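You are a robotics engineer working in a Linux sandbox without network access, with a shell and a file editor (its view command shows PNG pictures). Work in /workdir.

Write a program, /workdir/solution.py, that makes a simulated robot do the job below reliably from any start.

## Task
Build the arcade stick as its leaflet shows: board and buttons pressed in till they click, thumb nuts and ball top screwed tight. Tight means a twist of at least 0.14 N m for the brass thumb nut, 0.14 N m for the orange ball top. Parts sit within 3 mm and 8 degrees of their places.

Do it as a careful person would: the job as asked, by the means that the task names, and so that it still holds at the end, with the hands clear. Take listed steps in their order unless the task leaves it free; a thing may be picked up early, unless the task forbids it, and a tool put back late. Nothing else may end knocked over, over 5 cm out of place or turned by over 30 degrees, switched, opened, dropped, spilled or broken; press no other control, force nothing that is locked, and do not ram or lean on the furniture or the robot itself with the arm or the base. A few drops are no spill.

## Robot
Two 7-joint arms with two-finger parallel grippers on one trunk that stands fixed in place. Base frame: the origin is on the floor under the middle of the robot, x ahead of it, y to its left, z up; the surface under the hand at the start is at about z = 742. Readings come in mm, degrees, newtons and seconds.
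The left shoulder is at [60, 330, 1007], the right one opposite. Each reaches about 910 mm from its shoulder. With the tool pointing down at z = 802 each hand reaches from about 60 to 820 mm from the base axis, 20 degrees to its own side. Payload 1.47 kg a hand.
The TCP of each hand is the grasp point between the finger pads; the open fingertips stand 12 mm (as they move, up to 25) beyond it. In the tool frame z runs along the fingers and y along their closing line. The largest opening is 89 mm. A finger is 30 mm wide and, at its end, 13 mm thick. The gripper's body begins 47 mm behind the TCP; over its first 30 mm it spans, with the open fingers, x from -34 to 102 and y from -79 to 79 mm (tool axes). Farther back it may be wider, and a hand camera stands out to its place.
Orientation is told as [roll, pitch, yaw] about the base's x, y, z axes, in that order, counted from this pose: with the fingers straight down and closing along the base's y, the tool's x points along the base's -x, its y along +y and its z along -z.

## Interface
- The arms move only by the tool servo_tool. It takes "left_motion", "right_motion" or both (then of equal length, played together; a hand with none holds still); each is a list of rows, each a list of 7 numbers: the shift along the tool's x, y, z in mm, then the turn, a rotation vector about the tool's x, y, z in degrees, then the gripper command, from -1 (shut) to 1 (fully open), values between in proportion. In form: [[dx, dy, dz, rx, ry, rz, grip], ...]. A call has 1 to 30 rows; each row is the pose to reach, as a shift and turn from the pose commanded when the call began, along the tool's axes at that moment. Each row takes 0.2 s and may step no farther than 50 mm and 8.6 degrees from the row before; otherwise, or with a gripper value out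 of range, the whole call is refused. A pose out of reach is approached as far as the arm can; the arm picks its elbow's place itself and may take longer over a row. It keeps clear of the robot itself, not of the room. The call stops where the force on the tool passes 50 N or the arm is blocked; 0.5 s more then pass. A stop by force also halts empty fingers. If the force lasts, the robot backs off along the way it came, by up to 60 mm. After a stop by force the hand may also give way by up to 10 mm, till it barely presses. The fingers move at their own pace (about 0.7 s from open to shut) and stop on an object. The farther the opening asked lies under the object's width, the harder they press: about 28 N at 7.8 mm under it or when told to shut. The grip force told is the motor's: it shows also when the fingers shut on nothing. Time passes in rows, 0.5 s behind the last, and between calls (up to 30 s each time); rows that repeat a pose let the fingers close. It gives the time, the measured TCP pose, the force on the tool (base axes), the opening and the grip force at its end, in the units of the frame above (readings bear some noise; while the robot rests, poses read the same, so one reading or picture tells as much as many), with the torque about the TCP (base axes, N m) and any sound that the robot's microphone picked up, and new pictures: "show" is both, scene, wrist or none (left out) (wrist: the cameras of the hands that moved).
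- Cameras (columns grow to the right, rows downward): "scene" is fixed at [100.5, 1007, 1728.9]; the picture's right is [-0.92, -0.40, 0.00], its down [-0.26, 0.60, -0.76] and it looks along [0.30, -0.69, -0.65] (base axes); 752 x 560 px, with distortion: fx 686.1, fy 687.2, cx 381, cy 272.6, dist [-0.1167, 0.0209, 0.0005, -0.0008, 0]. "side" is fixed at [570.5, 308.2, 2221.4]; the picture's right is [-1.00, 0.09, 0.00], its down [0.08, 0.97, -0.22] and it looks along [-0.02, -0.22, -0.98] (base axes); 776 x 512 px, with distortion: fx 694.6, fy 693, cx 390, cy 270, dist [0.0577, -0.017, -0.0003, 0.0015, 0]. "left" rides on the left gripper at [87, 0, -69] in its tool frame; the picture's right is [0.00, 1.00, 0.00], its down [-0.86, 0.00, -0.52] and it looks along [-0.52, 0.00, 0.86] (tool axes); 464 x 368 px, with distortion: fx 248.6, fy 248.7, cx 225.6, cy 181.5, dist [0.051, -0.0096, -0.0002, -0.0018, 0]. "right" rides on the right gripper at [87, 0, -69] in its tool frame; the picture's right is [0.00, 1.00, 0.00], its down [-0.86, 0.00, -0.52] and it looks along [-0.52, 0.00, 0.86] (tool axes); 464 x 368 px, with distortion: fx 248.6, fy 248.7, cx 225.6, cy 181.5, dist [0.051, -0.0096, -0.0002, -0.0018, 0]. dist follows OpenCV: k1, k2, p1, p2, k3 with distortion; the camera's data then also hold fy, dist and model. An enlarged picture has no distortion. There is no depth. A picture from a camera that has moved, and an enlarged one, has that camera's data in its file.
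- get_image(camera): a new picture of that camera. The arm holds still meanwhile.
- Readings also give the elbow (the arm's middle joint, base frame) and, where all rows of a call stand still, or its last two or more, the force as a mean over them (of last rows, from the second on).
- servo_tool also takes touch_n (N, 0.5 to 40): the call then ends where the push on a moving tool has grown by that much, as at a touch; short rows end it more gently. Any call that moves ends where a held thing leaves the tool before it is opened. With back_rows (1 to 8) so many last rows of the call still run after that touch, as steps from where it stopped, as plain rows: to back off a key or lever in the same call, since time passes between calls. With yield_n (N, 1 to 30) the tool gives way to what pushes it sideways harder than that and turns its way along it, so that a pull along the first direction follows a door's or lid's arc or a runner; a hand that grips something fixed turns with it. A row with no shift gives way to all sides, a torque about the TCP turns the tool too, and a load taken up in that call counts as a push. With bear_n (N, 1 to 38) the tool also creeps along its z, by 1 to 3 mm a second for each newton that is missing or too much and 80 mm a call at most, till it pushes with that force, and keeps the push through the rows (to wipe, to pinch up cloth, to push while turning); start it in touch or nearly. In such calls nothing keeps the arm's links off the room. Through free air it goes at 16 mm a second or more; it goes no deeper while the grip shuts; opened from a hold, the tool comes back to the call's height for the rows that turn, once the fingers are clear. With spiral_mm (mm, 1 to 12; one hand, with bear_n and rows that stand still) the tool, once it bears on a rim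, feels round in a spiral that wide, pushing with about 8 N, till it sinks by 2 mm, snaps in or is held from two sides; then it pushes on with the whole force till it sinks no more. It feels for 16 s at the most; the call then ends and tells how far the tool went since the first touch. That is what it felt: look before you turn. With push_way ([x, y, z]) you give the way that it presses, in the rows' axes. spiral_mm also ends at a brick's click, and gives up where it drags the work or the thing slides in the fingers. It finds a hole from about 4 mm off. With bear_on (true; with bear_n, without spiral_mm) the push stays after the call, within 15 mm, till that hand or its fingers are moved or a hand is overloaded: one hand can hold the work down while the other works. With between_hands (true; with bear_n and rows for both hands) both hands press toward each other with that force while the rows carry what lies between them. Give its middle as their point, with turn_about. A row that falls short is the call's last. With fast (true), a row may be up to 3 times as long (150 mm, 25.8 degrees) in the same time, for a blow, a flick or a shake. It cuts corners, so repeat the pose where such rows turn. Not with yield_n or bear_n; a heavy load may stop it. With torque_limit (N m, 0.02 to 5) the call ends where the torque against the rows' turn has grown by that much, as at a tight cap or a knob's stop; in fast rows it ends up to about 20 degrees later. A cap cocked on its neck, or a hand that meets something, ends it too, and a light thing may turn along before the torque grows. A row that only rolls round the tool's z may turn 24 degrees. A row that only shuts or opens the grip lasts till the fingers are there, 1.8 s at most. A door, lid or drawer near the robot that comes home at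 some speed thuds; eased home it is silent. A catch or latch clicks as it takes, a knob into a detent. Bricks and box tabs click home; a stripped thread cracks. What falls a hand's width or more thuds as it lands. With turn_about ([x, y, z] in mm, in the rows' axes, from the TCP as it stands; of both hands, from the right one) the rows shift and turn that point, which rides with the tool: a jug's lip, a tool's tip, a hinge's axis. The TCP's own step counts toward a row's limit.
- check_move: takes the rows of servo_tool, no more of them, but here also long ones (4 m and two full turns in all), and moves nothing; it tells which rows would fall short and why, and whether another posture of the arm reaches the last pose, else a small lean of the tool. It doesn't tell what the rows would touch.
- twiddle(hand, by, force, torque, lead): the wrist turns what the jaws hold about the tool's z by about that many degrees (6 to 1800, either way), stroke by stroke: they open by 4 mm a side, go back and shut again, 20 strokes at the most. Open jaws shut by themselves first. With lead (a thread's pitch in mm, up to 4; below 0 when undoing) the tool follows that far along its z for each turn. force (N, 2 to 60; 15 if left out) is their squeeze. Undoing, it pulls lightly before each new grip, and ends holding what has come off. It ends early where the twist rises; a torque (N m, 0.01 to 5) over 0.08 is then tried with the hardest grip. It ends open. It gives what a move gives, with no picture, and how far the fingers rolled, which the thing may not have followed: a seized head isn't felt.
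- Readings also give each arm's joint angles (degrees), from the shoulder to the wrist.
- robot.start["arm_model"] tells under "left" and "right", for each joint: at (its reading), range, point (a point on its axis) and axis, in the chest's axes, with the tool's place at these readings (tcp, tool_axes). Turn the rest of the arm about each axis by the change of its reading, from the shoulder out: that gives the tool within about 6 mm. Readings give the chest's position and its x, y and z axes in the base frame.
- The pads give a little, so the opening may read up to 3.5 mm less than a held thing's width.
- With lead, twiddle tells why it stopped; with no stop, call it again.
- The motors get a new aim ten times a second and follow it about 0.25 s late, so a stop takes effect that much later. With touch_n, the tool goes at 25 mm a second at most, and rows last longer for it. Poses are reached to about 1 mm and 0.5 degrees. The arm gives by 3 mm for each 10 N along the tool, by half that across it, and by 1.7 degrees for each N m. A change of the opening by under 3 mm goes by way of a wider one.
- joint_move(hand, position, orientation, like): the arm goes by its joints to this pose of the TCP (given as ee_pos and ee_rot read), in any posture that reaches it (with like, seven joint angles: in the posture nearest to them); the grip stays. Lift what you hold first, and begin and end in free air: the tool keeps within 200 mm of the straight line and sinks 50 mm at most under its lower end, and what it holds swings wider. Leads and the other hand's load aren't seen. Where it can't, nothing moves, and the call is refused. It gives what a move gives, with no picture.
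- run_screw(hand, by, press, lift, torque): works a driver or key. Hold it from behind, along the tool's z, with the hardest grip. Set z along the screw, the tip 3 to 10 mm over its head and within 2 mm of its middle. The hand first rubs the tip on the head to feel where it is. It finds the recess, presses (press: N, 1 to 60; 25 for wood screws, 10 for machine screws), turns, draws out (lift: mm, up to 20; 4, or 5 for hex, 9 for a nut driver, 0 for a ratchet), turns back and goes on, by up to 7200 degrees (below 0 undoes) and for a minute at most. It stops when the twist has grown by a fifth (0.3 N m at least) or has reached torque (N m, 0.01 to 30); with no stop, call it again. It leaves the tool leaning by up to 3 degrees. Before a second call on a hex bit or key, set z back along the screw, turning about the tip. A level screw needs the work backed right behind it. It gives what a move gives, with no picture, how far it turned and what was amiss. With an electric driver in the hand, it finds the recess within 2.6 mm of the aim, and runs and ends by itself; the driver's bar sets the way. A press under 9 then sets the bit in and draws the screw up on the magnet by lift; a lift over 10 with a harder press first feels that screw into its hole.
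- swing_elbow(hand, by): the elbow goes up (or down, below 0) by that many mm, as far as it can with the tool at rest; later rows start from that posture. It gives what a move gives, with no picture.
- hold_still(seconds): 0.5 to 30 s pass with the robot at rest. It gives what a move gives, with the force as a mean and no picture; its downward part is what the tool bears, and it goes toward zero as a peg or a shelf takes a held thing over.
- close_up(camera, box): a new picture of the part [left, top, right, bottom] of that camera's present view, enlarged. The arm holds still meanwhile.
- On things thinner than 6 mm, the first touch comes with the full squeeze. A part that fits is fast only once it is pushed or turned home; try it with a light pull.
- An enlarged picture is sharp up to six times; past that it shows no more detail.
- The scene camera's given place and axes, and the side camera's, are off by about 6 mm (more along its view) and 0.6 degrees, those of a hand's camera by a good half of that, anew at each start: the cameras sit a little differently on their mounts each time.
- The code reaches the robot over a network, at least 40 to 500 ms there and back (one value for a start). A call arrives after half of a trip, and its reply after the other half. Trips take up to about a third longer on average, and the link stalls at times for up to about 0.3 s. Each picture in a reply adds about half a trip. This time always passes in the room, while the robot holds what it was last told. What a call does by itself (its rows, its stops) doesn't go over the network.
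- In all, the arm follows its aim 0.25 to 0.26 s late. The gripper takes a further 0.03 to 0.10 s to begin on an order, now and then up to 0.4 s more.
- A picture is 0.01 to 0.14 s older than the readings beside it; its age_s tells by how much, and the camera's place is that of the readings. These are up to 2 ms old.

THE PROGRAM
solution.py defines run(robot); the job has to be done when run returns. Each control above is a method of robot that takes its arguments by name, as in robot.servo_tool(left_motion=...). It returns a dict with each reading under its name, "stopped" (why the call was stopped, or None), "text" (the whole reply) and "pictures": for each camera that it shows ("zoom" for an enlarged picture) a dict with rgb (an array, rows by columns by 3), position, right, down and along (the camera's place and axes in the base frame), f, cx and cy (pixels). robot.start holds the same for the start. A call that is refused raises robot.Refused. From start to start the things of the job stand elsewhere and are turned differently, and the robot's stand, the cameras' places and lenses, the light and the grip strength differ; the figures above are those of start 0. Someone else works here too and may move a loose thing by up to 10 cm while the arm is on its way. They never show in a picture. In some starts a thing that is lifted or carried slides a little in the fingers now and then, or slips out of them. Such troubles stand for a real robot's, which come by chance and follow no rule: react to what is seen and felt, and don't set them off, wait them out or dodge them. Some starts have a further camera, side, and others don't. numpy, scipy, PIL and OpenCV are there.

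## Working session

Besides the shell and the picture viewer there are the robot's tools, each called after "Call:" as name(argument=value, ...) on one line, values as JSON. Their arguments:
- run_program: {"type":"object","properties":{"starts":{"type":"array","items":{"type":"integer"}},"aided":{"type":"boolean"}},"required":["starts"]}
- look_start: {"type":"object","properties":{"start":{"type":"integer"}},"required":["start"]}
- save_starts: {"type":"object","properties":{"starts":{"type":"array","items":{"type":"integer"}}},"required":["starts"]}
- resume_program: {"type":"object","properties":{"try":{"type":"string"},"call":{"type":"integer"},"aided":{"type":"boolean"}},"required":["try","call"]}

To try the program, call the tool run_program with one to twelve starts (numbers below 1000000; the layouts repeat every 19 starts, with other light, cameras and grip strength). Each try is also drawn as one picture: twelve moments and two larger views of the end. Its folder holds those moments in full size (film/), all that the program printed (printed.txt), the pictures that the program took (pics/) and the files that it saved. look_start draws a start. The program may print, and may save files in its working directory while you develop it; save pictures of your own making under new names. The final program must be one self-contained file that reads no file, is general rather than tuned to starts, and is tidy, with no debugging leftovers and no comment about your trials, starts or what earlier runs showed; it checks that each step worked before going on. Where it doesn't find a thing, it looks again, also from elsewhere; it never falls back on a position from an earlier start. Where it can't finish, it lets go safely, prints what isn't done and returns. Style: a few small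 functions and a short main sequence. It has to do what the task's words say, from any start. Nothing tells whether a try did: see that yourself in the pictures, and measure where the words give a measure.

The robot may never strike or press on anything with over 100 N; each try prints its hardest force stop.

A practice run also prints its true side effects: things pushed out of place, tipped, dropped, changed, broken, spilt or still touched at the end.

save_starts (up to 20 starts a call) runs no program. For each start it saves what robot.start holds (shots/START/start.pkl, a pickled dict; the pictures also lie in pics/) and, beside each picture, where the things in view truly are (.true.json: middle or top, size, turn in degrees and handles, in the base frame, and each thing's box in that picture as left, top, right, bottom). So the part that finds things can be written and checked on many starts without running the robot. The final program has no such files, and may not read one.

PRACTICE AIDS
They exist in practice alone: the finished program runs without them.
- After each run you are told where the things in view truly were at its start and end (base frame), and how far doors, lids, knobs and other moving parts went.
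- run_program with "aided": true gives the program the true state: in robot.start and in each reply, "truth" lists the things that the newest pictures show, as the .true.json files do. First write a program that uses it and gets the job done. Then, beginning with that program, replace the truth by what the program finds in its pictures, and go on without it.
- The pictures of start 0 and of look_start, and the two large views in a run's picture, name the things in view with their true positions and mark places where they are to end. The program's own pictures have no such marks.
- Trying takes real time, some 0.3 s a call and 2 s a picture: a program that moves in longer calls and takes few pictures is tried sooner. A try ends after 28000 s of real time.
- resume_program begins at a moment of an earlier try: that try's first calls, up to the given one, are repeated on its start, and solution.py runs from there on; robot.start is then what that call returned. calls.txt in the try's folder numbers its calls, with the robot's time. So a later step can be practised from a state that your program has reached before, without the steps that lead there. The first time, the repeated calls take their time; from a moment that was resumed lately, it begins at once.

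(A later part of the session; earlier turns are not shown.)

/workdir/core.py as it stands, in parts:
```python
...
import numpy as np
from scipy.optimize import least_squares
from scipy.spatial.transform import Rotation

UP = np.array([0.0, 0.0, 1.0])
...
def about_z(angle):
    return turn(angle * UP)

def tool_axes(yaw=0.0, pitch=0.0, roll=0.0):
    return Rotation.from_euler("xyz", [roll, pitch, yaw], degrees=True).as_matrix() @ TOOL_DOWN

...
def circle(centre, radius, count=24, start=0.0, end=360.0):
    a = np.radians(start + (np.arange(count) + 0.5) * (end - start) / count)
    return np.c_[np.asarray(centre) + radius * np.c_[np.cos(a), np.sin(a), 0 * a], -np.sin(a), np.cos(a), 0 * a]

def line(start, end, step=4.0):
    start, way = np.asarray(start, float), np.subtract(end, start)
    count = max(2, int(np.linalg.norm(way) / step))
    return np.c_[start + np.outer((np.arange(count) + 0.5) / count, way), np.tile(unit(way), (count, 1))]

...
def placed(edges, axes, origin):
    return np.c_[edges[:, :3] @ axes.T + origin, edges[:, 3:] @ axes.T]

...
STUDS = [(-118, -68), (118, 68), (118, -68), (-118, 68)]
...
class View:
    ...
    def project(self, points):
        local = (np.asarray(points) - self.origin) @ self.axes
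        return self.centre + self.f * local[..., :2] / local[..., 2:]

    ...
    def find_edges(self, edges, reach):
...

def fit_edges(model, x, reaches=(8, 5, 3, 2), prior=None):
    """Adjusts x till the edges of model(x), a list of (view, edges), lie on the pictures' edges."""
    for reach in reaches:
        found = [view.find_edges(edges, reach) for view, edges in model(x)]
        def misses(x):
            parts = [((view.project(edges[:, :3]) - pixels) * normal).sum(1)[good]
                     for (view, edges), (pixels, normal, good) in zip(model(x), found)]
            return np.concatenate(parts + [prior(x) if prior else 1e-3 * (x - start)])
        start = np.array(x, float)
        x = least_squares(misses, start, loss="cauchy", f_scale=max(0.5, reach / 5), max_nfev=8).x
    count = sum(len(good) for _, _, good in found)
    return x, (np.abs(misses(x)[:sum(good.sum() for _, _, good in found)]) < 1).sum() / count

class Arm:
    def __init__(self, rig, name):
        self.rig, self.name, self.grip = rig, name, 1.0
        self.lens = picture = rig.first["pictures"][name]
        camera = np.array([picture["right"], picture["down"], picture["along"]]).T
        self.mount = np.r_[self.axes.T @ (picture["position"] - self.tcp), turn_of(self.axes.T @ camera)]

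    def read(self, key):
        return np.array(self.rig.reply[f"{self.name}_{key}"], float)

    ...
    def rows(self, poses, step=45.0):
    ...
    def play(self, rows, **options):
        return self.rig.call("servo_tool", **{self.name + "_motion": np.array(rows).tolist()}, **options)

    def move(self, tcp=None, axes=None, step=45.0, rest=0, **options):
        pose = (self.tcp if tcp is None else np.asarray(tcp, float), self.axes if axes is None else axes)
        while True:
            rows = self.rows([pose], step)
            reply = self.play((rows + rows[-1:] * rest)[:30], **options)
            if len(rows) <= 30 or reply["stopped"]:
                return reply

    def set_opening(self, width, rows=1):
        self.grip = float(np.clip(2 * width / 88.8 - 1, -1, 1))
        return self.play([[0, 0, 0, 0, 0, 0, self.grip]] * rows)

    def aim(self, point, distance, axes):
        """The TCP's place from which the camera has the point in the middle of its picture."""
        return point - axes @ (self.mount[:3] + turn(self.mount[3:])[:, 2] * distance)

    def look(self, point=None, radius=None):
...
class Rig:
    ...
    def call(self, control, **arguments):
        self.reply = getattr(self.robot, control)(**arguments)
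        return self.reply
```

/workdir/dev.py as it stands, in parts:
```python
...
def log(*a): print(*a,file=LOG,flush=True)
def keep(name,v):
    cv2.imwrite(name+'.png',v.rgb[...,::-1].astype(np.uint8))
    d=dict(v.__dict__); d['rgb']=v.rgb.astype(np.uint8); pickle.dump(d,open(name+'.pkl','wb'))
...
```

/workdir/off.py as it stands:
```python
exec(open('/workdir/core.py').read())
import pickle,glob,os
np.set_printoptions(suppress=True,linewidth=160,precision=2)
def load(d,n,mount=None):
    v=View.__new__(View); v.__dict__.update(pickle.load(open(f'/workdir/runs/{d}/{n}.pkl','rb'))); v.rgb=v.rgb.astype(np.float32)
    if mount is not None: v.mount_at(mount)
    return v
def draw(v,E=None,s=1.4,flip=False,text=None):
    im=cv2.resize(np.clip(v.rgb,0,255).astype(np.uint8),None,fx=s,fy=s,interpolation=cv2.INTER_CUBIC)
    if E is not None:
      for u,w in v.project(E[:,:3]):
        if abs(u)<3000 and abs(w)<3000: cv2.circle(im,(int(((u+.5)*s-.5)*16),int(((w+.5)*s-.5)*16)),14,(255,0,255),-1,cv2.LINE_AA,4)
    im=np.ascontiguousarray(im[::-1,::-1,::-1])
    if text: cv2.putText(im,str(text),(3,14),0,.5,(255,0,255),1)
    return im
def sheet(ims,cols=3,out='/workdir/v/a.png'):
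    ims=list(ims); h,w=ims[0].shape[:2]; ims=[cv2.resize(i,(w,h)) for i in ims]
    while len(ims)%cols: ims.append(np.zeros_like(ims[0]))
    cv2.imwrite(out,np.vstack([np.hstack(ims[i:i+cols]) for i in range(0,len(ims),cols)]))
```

View /workdir/v/a.png

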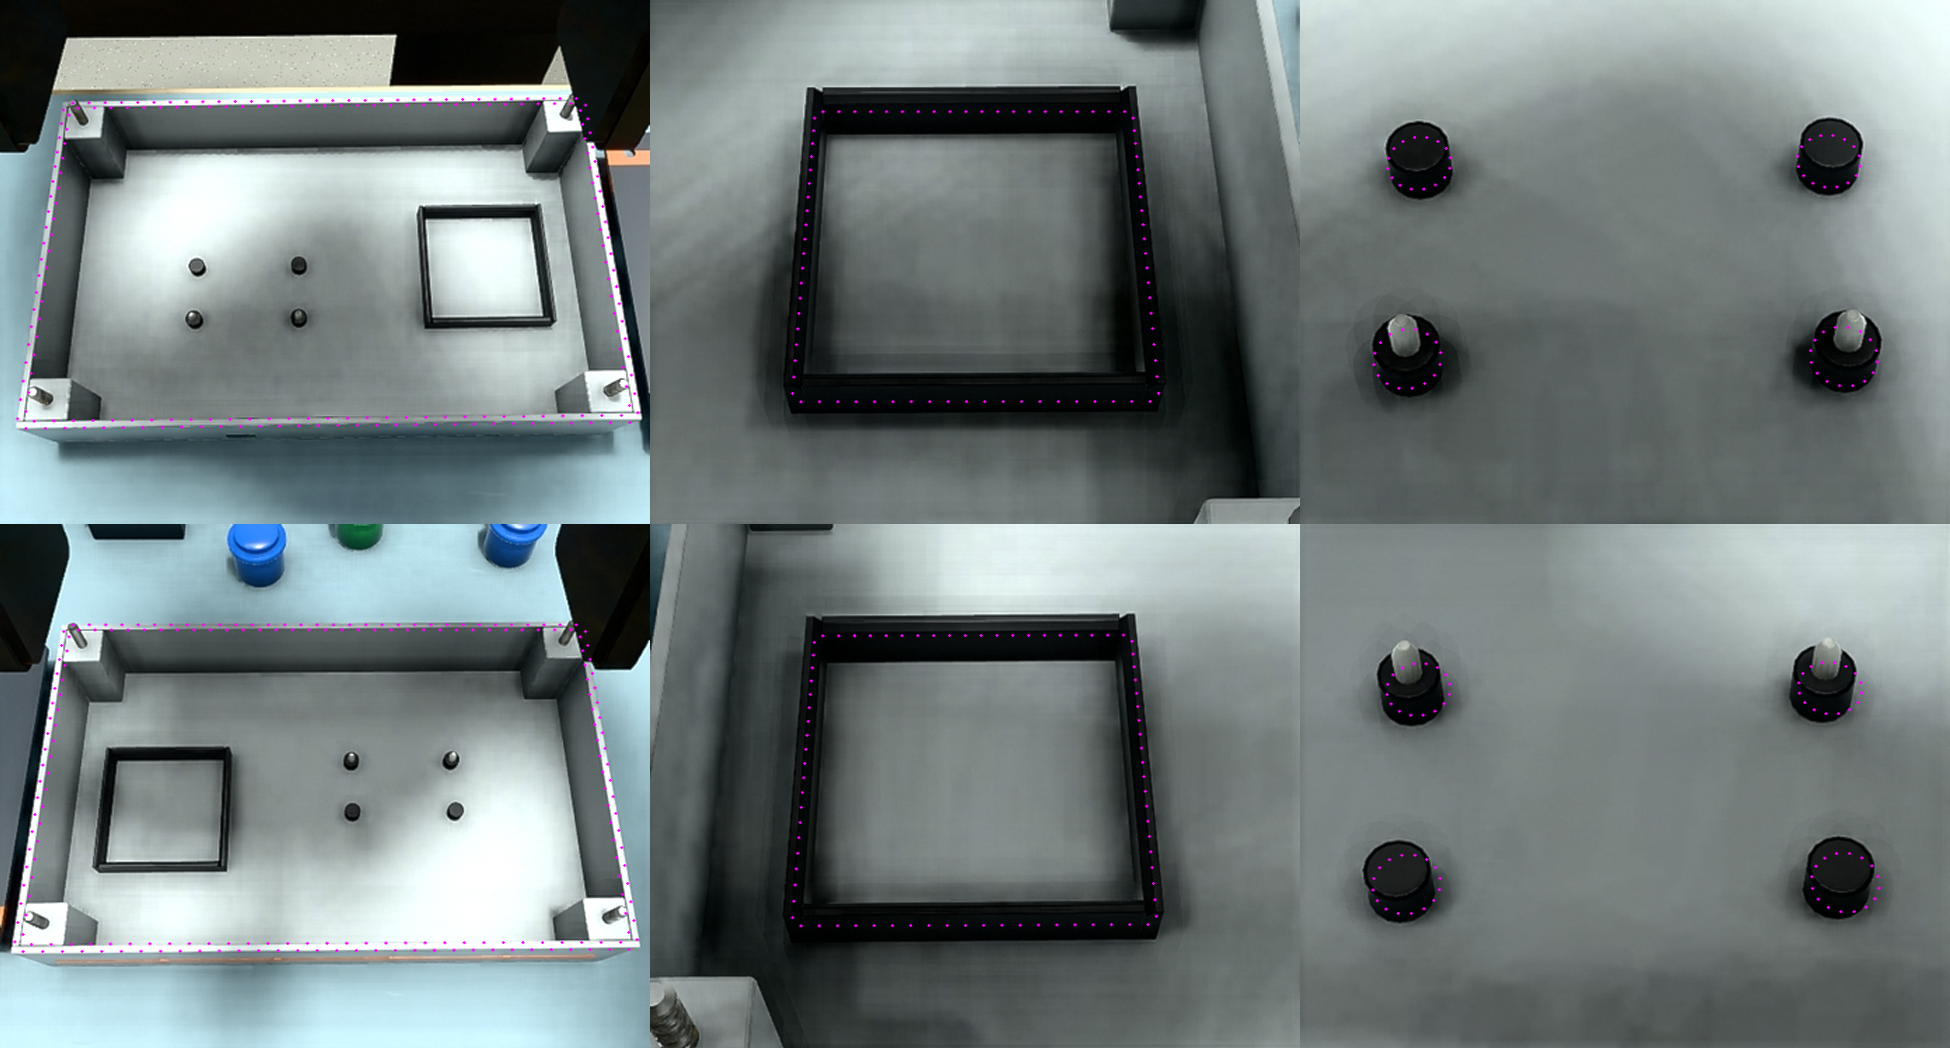

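```bash
cd /workdir; cat > shapes.py <<'E'
class Shape:
    """Upright cylinders (x, y, radius, bottom, top), boxes (x, y, width, depth, bottom, top) and drawn edges."""
    def __init__(self, cylinders=(), boxes=(), marks=(), spheres=(), step=2.0):
        self.cylinders, self.boxes, self.marks, self.spheres, self.step = cylinders, boxes, list(marks), spheres, step

    def contains(self, points, margin=0.0):
        x, y, z = np.moveaxis(points, -1, 0)
        inside = np.zeros(x.shape, bool)
        for cx, cy, radius, bottom, top in self.cylinders:
            inside |= (np.hypot(x - cx, y - cy) < radius + margin) & (z > bottom - margin) & (z < top + margin)
        for cx, cy, width, depth, bottom, top in self.boxes:
            inside |= ((abs(x - cx) < width / 2 + margin) & (abs(y - cy) < depth / 2 + margin)
                       & (z > bottom - margin) & (z < top + margin))
        for height, radius in self.spheres:
            inside |= np.hypot(np.hypot(x, y), z - height) < radius + margin
        return inside

    def hides(self, points, eye):
        towards = eye - points
        towards /= np.linalg.norm(towards, axis=1, keepdims=True)
        return self.contains(points[:, None] + towards[:, None] * np.geomspace(0.5, 90, 40)[:, None], -0.1).any(1)

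    def edges(self, eye, count=None):
        edges = list(self.marks)
        for x, y, radius, bottom, top in self.cylinders:
            edges += [circle((x, y, z), radius, count or max(12, int(6.3 * radius / self.step))) for z in (bottom, top)]
            bearing = np.arctan2(eye[1] - y, eye[0] - x)
            spread = np.arccos(min(1, radius / np.hypot(eye[0] - x, eye[1] - y)))
            for a in (bearing - spread, bearing + spread):
                at = (x + radius * np.cos(a), y + radius * np.sin(a))
                edges.append(line((*at, bottom), (*at, top), (top - bottom) / 4.5 if count else self.step))
        for x, y, width, depth, bottom, top in self.boxes:
            for z in (bottom, top):
                c = [(x + a * width / 2, y + b * depth / 2, z) for a, b in [(-1, -1), (1, -1), (1, 1), (-1, 1), (-1, -1)]]
                edges += [line(p, q, np.linalg.norm(np.subtract(p, q)) / (count / 2 + .5) if count else self.step) for p, q in zip(c, c[1:])]
        for height, radius in self.spheres:
            way = eye - height * UP
            share = radius / np.linalg.norm(way)
            axes = Rotation.align_vectors([way], [UP])[0].as_matrix()
            edges.append(placed(circle((0, 0, radius * share), radius * np.sqrt(1 - share ** 2), 60), axes, height * UP))
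        return np.vstack(edges)
E
cat >> off.py <<'E'
exec(open('/workdir/shapes.py').read())
def measure(name,views,make,g,pose,yaw,reaches=(6,4,3,2),fixz=True,w=0.05):
    g=np.array(g,float); x=np.r_[pose[:2],yaw,g]; x0=x.copy()
    for reach in reaches:
        def raw(x,v):
            A=about_z(x[2]); O=np.r_[x[:2],pose[2]]; eye=(v.origin-O)@A; S=make(x[3:]); E=S.edges(eye,24); return S,E,eye,A,O
        masks=[]
        for v in views:
            S,E,eye,A,O=raw(x,v); masks.append(~S.hides(E[:,:3],eye))
        def model(x):
            out=[]
            for v,m in zip(views,masks):
                S,E,eye,A,O=raw(x,v); out.append((v,placed(E[m],A,O)))
            return out
        x,q=fit_edges(model,x,(reach,),prior=lambda x:w*(x-x0))
    print(name,x[:3],x[3:],round(q,2))
    return [draw(v,E,1) for v,E in model(x)]
E
cat > t2.py <<'E'
from off import *
d='007_start0'; M=pickle.load(open('M007.pkl','rb'))
R=lambda *n:[load(d,k,M['R']) for k in n]; L=lambda *n:[load(d,k,M['L']) for k in n]
C=[375,-163,742]; ims=[]
ims+=measure('posts x0 y0 dx dy r z0 z1 rp zp',R('postsa','postsb','postsc'),lambda g:Shape([(g[0]+a*g[2],g[1]+b*g[3],g[4],g[5],g[6]) for a in (0,1) for b in (0,1)]+[(g[0]+a*g[2],g[1]+g[3],g[7],g[6],g[8]) for a in (0,1)]),[13.5,-6,52,28,4,6,13,1.7,20],C,-90)[2:]
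def fr(g):
    o,i=g[2],g[3]; t=(o-i)/2; m=(o+i)/4
    return Shape(boxes=[(g[0]+m*s,g[1],t,o,g[4],g[5]) for s in (1,-1)]+[(g[0],g[1]+m*s,o,t,g[4],g[5]) for s in (1,-1)])
ims+=measure('frame x y outer inner z0 z1',R('framea','frameb','framec'),fr,[-80,-4,63,57,6,17],C,-90)[2:]
def cs(g):
    t=g[1]; return Shape(boxes=[((130-t/2)*s,0,t,160,0,g[0]) for s in (1,-1)]+[(0,(80-t/2)*s,260,t,0,g[0]) for s in (1,-1)]+[(a,b,g[2],g[2],g[3],g[0]) for a,b in STUDS]+[(0,0,260,160,0,g[3])],cylinders=[(a,b,2.5,g[0],66) for a,b in STUDS])
ims+=measure('case h wall post floor',R('casea','caseb','casec'),cs,[48,3,18,6],C,-90)[2:]
ims+=measure('stud r z0 z1 post',R('studa','studb','studc'),lambda g:Shape([(118,68,g[0],g[1],g[2])],[(118,68,g[3],g[3],6,g[1])]),[2.5,48,66,18],C,-90)[:1]
ims+=measure('board',L('board0','board1','board2'),lambda g:Shape(boxes=[(0,0,g[0],g[1],0,g[2]),(0,g[3],g[4],g[5],g[2],g[6]),(0,g[7],g[8],g[9],g[2],g[10])],marks=[circle((s*g[11],g[12],g[2]),g[13]) for s in (1,-1)]),[62,38,1.6,-14.5,52,5,7,14,12,10,9,26,14,2],[567,62,762],-90)[1:]
ims+=measure('washer',L('washer1','washer2'),lambda g:Shape([(0,0,g[0],0,g[1])],marks=[circle((0,0,g[1]),g[2])]),[19,2,7],[575,148,762],0)[:1]
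ims+=measure('lever',L('lever1','lever2'),lambda g:Shape([(0,0,g[0],g[1],g[2]),(0,0,g[3],g[2],g[4])],[(0,0,g[5],g[5],g[6],g[1]),(0,0,g[7],g[7],0,g[8])],[circle((a*g[9],b*g[9],g[1]),g[10],10) for a in (1,-1) for b in (1,-1)]),[4.5,40,72,3,82,56,38.5,56,20,21.5,2.5],[577,-50,742],0,(10,7,5,3,2))
ims+=measure('button',L('button1','button2'),lambda g:Shape([(0,0,g[0],0,g[1]),(0,0,g[2],g[1],g[3]),(0,0,g[4],g[3],g[5])]),[14.7,26,16.5,29,12.5,33],[598,-104,742],0)[:1]
ims+=measure('nut',L('nut1','nut2'),lambda g:Shape([(0,0,g[0],0,g[1])],marks=[circle((0,0,g[1]),g[2])]),[11,12,2.8],[665,253,742],0,(10,7,5,3))[:1]
ims+=measure('sleeve',L('sleeve1','sleeve2'),lambda g:Shape([(0,0,g[0],0,g[1])],marks=[circle((0,0,g[1]),g[2])]),[6.3,29,4.8],[458,290,742],0,(10,7,5,3))[:1]
ims+=[draw(v,None,1) for v in L('ball1','ball2')]
sheet(ims,4)
E
python3 t2.py
```

```text
Traceback (most recent call last):
  File "/workdir/t2.py", line 5, in <module>
    ims+=measure('posts x0 y0 dx dy r z0 z1 rp zp',R('postsa','postsb','postsc'),lambda g:Shape([(g[0]+a*g[2],g[1]+b*g[3],g[4],g[5],g[6]) for a in (0,1) for b in (0,1)]+[(g[0]+a*g[2],g[1]+g[3],g[7],g[6],g[8]) for a in (0,1)]),[13.5,-6,52,28,4,6,13,1.7,20],C,-90)[2:]
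         ~~~~~~~^^^^^^^^^^^^^^^^^^^^^^^^^^^^^^^^^^^^^^^^^^^^^^^^^^^^^^^^^^^^^^^^^^^^^^^^^^^^^^^^^^^^^^^^^^^^^^^^^^^^^^^^^^^^^^^^^^^^^^^^^^^^^^^^^^^^^^^^^^^^^^^^^^^^^^^^^^^^^^^^^^^^^^^^^^^^^^^^^^^^^^^^^^^^^^^^^^^^^^^^^^^^^^^^^^^^^^^^^^^^^^^^^^^^^^^^^^^^^^^^^^^^^^
  File "/workdir/off.py", line 34, in measure
    x,q=fit_edges(model,x,(reach,),prior=lambda x:w*(x-x0))
        ~~~~~~~~~^^^^^^^^^^^^^^^^^^^^^^^^^^^^^^^^^^^^^^^^^^
  File "<string>", line 110, in fit_edges
  File "<string>", line 107, in misses
  File "/workdir/off.py", line 32, in model
    S,E,eye,A,O=raw(x,v); out.append((v,placed(E[m],A,O)))
                                               ~^^^
IndexError: boolean index did not match indexed array along axis 0; size of axis is 320 but size of corresponding boolean axis is 336
```

View /workdir/v/a.png

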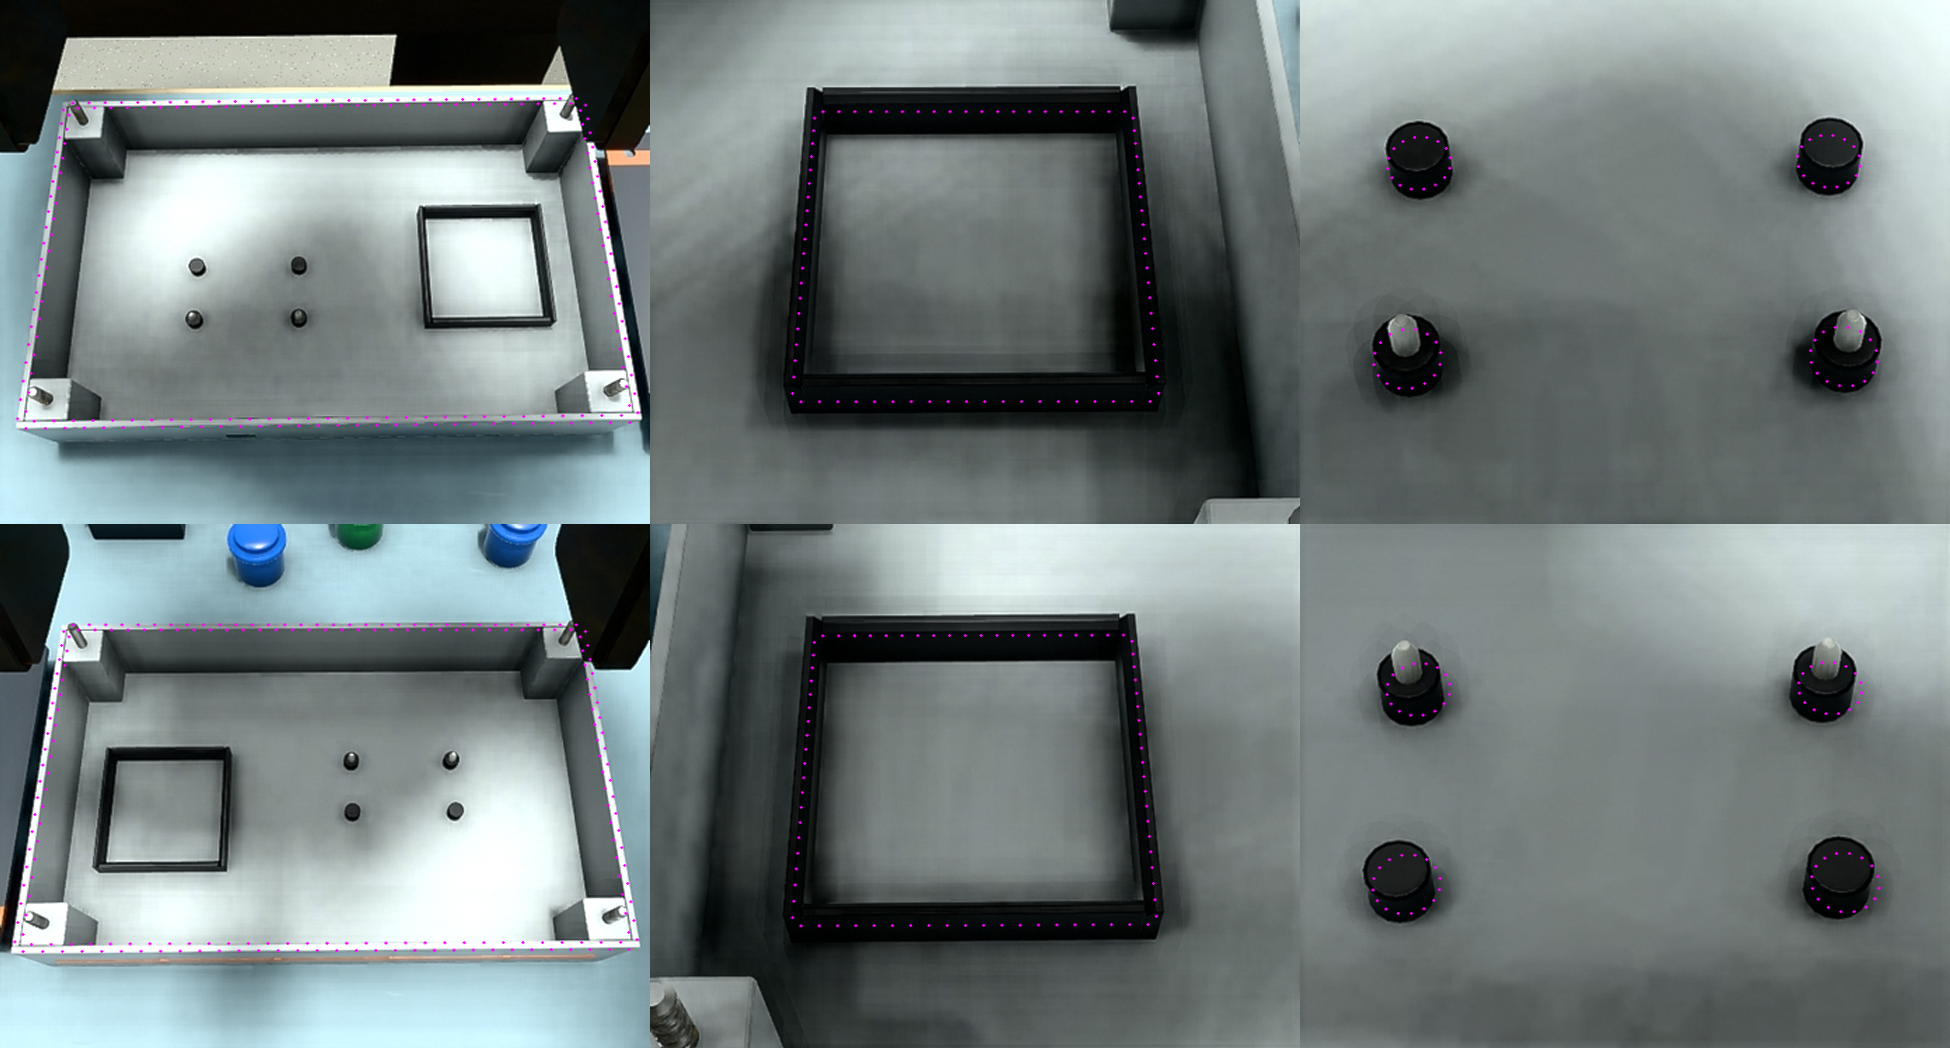

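```bash
cd /workdir; python3 - <<'E'
s=open('core.py').read()
a=s.index('def fit_edges'); b=s.index('class Arm')
s=s[:a]+'''def fit_edges(model, x, reaches=(8, 5, 3, 2), stiffness=1e-3):
    """Adjusts x till the edges of model(x), a list of (view, edges), lie on the pictures' edges."""
    x = start = np.array(x, float)
    for reach in reaches:
        found = [view.find_edges(edges, reach) for view, edges in model(x)]
        good = np.concatenate([f[2] for f in found])
        def misses(x):
            return np.concatenate([((view.project(edges[:, :3]) - pixels) * normal).sum(1)
                                   for (view, edges), (pixels, normal, _) in zip(model(x), found)])
        miss = misses(x)
        slope = np.array([misses(x + 0.01 * e) - miss for e in np.eye(len(x))]).T / 0.01
        step, spring = 0 * x, np.diag(stiffness + 0 * x)
        for width in np.geomspace(reach, max(0.5, reach / 5), 6):
            weighted = slope.T * good / (1 + ((miss + slope @ step) / width) ** 2)
            step = -np.linalg.solve(weighted @ slope + spring, weighted @ miss + spring @ (x - start))
        x = x + step
    return x, np.mean(good & (np.abs(miss + slope @ step) < 1))

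'''+s[b:]
s=s.replace('from scipy.optimize import least_squares\n','')
open('core.py','w').write(s)
s=open('off.py').read().replace('prior=lambda x:w*(x-x0)','w*20'.join(['stiffness=','']))
open('off.py','w').write(s)
E
python3 t2.py
```

```text
posts x0 y0 dx dy r z0 z1 rp zp [ 375.07 -163.19  -89.75] [13.7  -5.93 51.86 27.94  3.86  8.   14.18  1.71 18.08] 0.5
frame x y outer inner z0 z1 [ 374.94 -162.86  -89.8 ] [-80.14  -4.06  63.07  56.56   7.81  17.94] 0.55
case h wall post floor [ 374.82 -162.68  -89.66] [49.86  2.87 18.01  8.18] 0.67
stud r z0 z1 post [ 374.61 -163.63  -89.39] [ 2.17 47.99 65.54 17.91] 0.28
board [567.12  62.18 -89.97] [ 62.13  37.07   1.91 -14.96  52.17   6.09   8.54  13.72  12.7    9.42   9.5   25.99  13.69   2.06] 0.55
washer [574.65 148.3   -0.  ] [18.85  3.2   6.96] 0.76
lever [574.62 -50.47   1.  ] [ 5.42 42.89 72.47  5.43 80.08 48.14 37.3  54.23 22.74 21.13  2.72] 0.18
button [ 597.31 -103.08    0.  ] [14.69 25.98 16.64 28.17 12.35 32.43] 0.63
nut [665.04 253.77   0.  ] [10.73 13.35  2.79] 0.55
sleeve [458.09 289.94   0.  ] [ 6.22 30.72  4.72] 0.43
```

View /workdir/v/a.png

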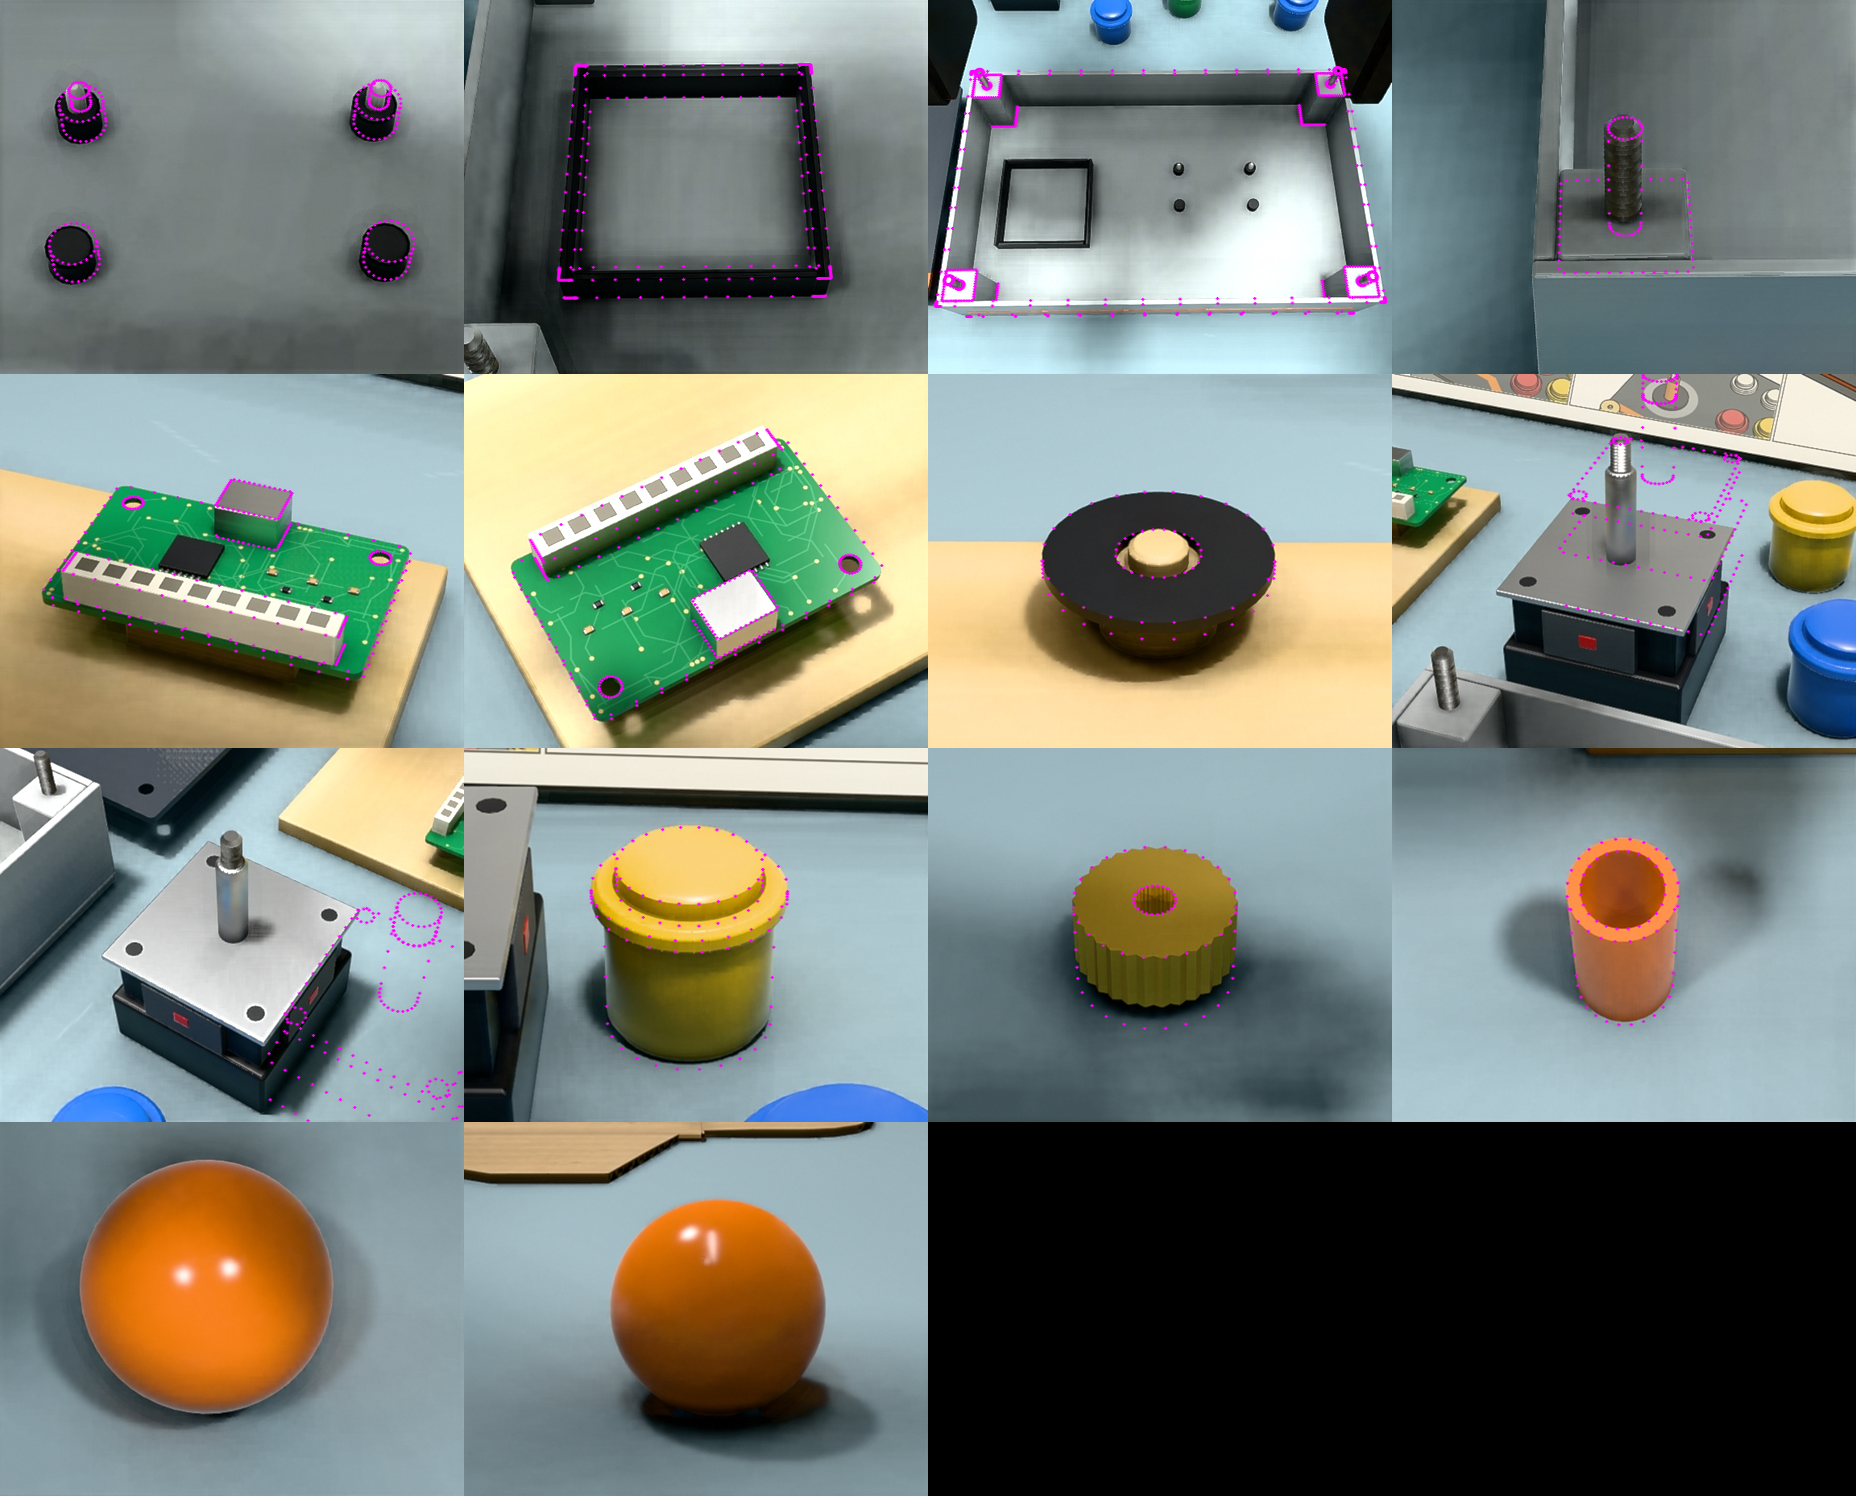

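```bash
cd /workdir
cat > solution.py <<'E'
exec(open('/workdir/core.py').read()); exec(open('/workdir/dev.py').read())
def run(robot):
    rig=Rig(robot); L,R=rig.left,rig.right
    L.mount,R.mount=pickle.load(open('/workdir/runs/007_start0/mounts.pkl','rb'))
    A=tool_axes()
    R.move([400,-400,1050])
    P=np.array([376,195,765.])
    L.move(L.aim(P,300,A),A,rest=4)
    for r in (250,120,60,35): keep(f'z{r}',L.look(P,r))
    L.set_opening(0,4)
    def touch(arm,xy):
        arm.move([*xy,900],A); arm.move([*xy,780],A,rest=2); f0=arm.read('force')
        r=arm.move([*xy,750],A,step=2,touch_n=3); log(arm.name,xy,r['stopped'],arm.tcp,arm.read('force')-f0,arm.read('opening'))
        r=rig.call('hold_still',seconds=0.5); log('   ',arm.tcp,arm.read('force')-f0)
        r=arm.play([[0,0,0,0,0,0,-1]]*3,bear_n=5); log('   ',arm.tcp,arm.read('force')-f0,r['text'].split('\n')[0:2])
        r=arm.play([[0,0,0,0,0,0,-1]]*8,bear_n=15); log('   ',arm.tcp,arm.read('force')-f0)
        arm.move([*xy,900],A)
    touch(L,(650,100)); touch(L,(330,320))
    L.move([400,400,1000],A); R.set_opening(0,4)
    touch(R,(650,60)); touch(R,(330,-360))
    p=np.array([375,-163,900.]); R.move(p,A)
    def seq(name,rows,n=8,**k):
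        p0=R.tcp; s=[]
        for i in range(n):
            R.play(rows,**k); s.append((R.tcp-p0-(i+1)*A@np.array(rows[-1][:3])).round(1).tolist())
        log(name,s)
    seq('zero',[[0,0,0,0,0,0,-1]],5)
    seq('tiny',[[0,0,0.1,0,0,0,-1]])
    seq('1mm',[[0,0,1,0,0,0,-1]])
    seq('1mm rest',[[0,0,1,0,0,0,-1]]*4)
    seq('5mm touch',[[0,0,k,0,0,0,-1] for k in (1,2,3,4,5)],5,touch_n=5)
    R.move(p,A)
    seq('bear',[[0,0,0,0,0,0,-1]]*2,4,bear_n=2)
E
```

```text
(no output)
```

Call:
run_program(starts=[0])

```text
start 0: the program ran to its end; ended at 123 s after 77 calls; force stops 0; side effects: none; picture: runs/008_start0/film.png
truly, at the start (base frame, mm): arcade stick case middle [375.0, -163.0, 775.0], turned -90.0 degrees; lever unit middle [523.0, -57.0, 783.0], turned -90.0 degrees; top panel middle [380.0, 115.0, 763.0], turned -90.0 degrees; orange shaft sleeve middle [458.0, 290.0, 757.0], turned 15.0 degrees; black dust washer middle [575.0, 148.0, 763.0], turned 90.0 degrees; green encoder board middle [567.0, 62.0, 766.0], turned -90.0 degrees; brass thumb nut middle [665.0, 253.0, 748.0], turned 161.0 degrees; brass thumb nut middle [531.0, 306.0, 750.0], turned 68.0 degrees; brass thumb nut middle [400.0, 278.0, 748.0], turned -171.0 degrees; brass thumb nut middle [671.0, 324.0, 748.0], turned -62.0 degrees; red arcade button middle [718.0, -419.0, 759.0], turned 163.0 degrees; red arcade button middle [583.0, -352.0, 759.0], turned -109.0 degrees; yellow arcade button middle [598.0, -104.0, 759.0], turned 165.0 degrees; yellow arcade button middle [517.0, -363.0, 759.0], turned 47.0 degrees; green arcade button middle [555.0, -185.0, 759.0], turned 87.0 degrees; green arcade button middle [624.0, -281.0, 759.0], turned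 -156.0 degrees
truly, at the end (base frame, mm): arcade stick case middle [375.0, -163.0, 775.0], turned -90.0 degrees; lever unit middle [523.0, -57.0, 783.0], turned -90.0 degrees; top panel middle [380.0, 115.0, 763.0], turned -90.0 degrees; orange shaft sleeve middle [458.0, 290.0, 757.0], turned 15.0 degrees; black dust washer middle [575.0, 148.0, 763.0], turned 90.0 degrees; green encoder board middle [567.0, 62.0, 766.0], turned -90.0 degrees; brass thumb nut middle [665.0, 253.0, 748.0], turned 161.0 degrees; brass thumb nut middle [531.0, 306.0, 750.0], turned 68.0 degrees; brass thumb nut middle [400.0, 278.0, 748.0], turned -171.0 degrees; brass thumb nut middle [671.0, 324.0, 748.0], turned -62.0 degrees; red arcade button middle [718.0, -419.0, 759.0], turned 163.0 degrees; red arcade button middle [583.0, -352.0, 759.0], turned -109.0 degrees; yellow arcade button middle [598.0, -104.0, 759.0], turned 165.0 degrees; yellow arcade button middle [517.0, -363.0, 759.0], turned 47.0 degrees; green arcade button middle [555.0, -185.0, 759.0], turned 87.0 degrees; green arcade button middle [624.0, -281.0, 759.0], turned -156.0 degrees
```

```bash
cd /workdir; d=$(ls -d runs/* | tail -1); cat $d/log.txt; cat > t3.py <<E
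from off import *
for r in (250,120,60,35):
    v=load('$(basename $d)',f'z{r}')
    x,q=fit_edges(lambda x:[(v,circle(x[:3],x[3],90))],[376,195,765,29.1],(12,8,5,3,2),[1e-3,1e-3,1e5,1e-3]); print(r,v.f,v.centre,x,q)
E
python3 t3.py
```

```text
left (650, 100) stopped in row 9 (left hand): the force on the tool changed by as much as was asked; the commanded pose now lies on the row's line, as far along as the tool got [651.2  99.  766.4] [ 0.  -0.2  0.3] 0.1
    [651.2  99.  766.4] [0.2 0.5 0.7]
    [651.3  99.  766.3] [-1.9  1.7  7.6] ['t: 18.8', 'left_ee_pos: [651.3, 99.0, 766.3]']
    [651.3  99.  766.3] [-7.7  3.  16.2]
left (330, 320) stopped in row 3 (left hand): the force on the tool changed by as much as was asked; the commanded pose now lies on the row's line, as far along as the tool got [348.2 321.9 793.6] [ -9.2  -1.2 -23.7] 0.1
    [345.7 322.  792.3] [-10.3  -0.7 -25.5]
    [345.7 322.  786.4] [-11.8  -0.2 -26. ] ['t: 31.5', 'left_ee_pos: [345.7, 322.0, 786.4]']
    [350.8 320.9 781.9] [-10.   -2.7 -11.6]
right (650, 60) stopped in row 9 (right hand): the force on the tool changed by as much as was asked; the commanded pose now lies on the row's line, as far along as the tool got [650.1  61.  766.4] [-0.4  0.9 -0.6] 0.0
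    [650.3  60.9 766.4] [-0.1  1.3 -0.1]
    [650.4  61.  766.3] [-0.9 -0.8  6.1] ['t: 51.6', 'left_ee_pos: [399.3, 397.9, 998.3]']
    [650.4  61.  766.3] [-5.5 -3.1 14.2]
right (330, -360) stopped in row 8 (right hand): the force on the tool changed by as much as was asked; the commanded pose now lies on the row's line, as far along as the tool got [ 327.5 -361.7  766.5] [0.1 0.6 0.7] 0.0
    [ 327.5 -361.7  766.5] [-0.3  0.   0.3]
    [ 327.5 -361.7  766.4] [-2.   0.2  4.3] ['t: 66.4', 'left_ee_pos: [399.4, 398.1, 998.2]']
    [ 327.5 -361.7  766.3] [-6.7  0.5 15.1]
zero [[0.1, -0.4, 0.1], [0.1, -0.4, 0.1], [0.1, -0.4, 0.1], [0.1, -0.4, 0.1], [0.1, -0.4, 0.1]]
tiny [[0.0, 0.1, 1.1], [0.3, -1.0, 1.2], [0.3, -0.9, 1.3], [-0.7, -1.2, 1.2], [-0.7, -1.2, 1.3], [0.1, 0.3, 1.3], [0.1, 0.2, 1.4], [0.1, 0.2, 1.5]]
1mm [[0.1, -1.0, 0.0], [-0.4, -1.1, 0.6], [-0.3, -1.1, 0.5], [-0.3, -1.1, 0.5], [-0.1, -1.1, 0.1], [0.0, -1.0, 0.6], [-0.1, -1.0, 0.3], [0.0, -1.0, 0.1]]
1mm rest [[0.0, 0.1, 0.3], [-0.9, -0.1, 0.1], [-0.5, 0.0, 0.0], [-0.7, -0.1, -0.1], [-0.5, -0.1, -0.2], [-0.9, 0.0, 0.0], [-0.8, -0.1, 0.2], [-0.7, 0.0, 0.0]]
5mm touch [[0.1, -0.1, 0.3], [0.4, -0.1, 0.1], [0.2, -0.1, 0.1], [0.3, 0.5, 0.6], [-0.2, 0.7, 0.9]]
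bear [[-0.3, -0.2, -1.6], [-0.3, -0.6, -3.7], [-0.1, -0.3, -4.7], [-0.4, -0.5, -6.9]]
250 257.4 [224.8 184.3] [375.36 195.   765.    29.06] 1.0
120 463.3 [228.8 185.8] [375.59 195.15 765.    29.03] 0.9777777777777777
60 918.3 [226.4 185. ] [375.66 195.33 765.    29.01] 0.9888888888888889
35 1481.7 [223.5 183.9] [375.71 195.37 765.    29.  ] 0.9777777777777777
```

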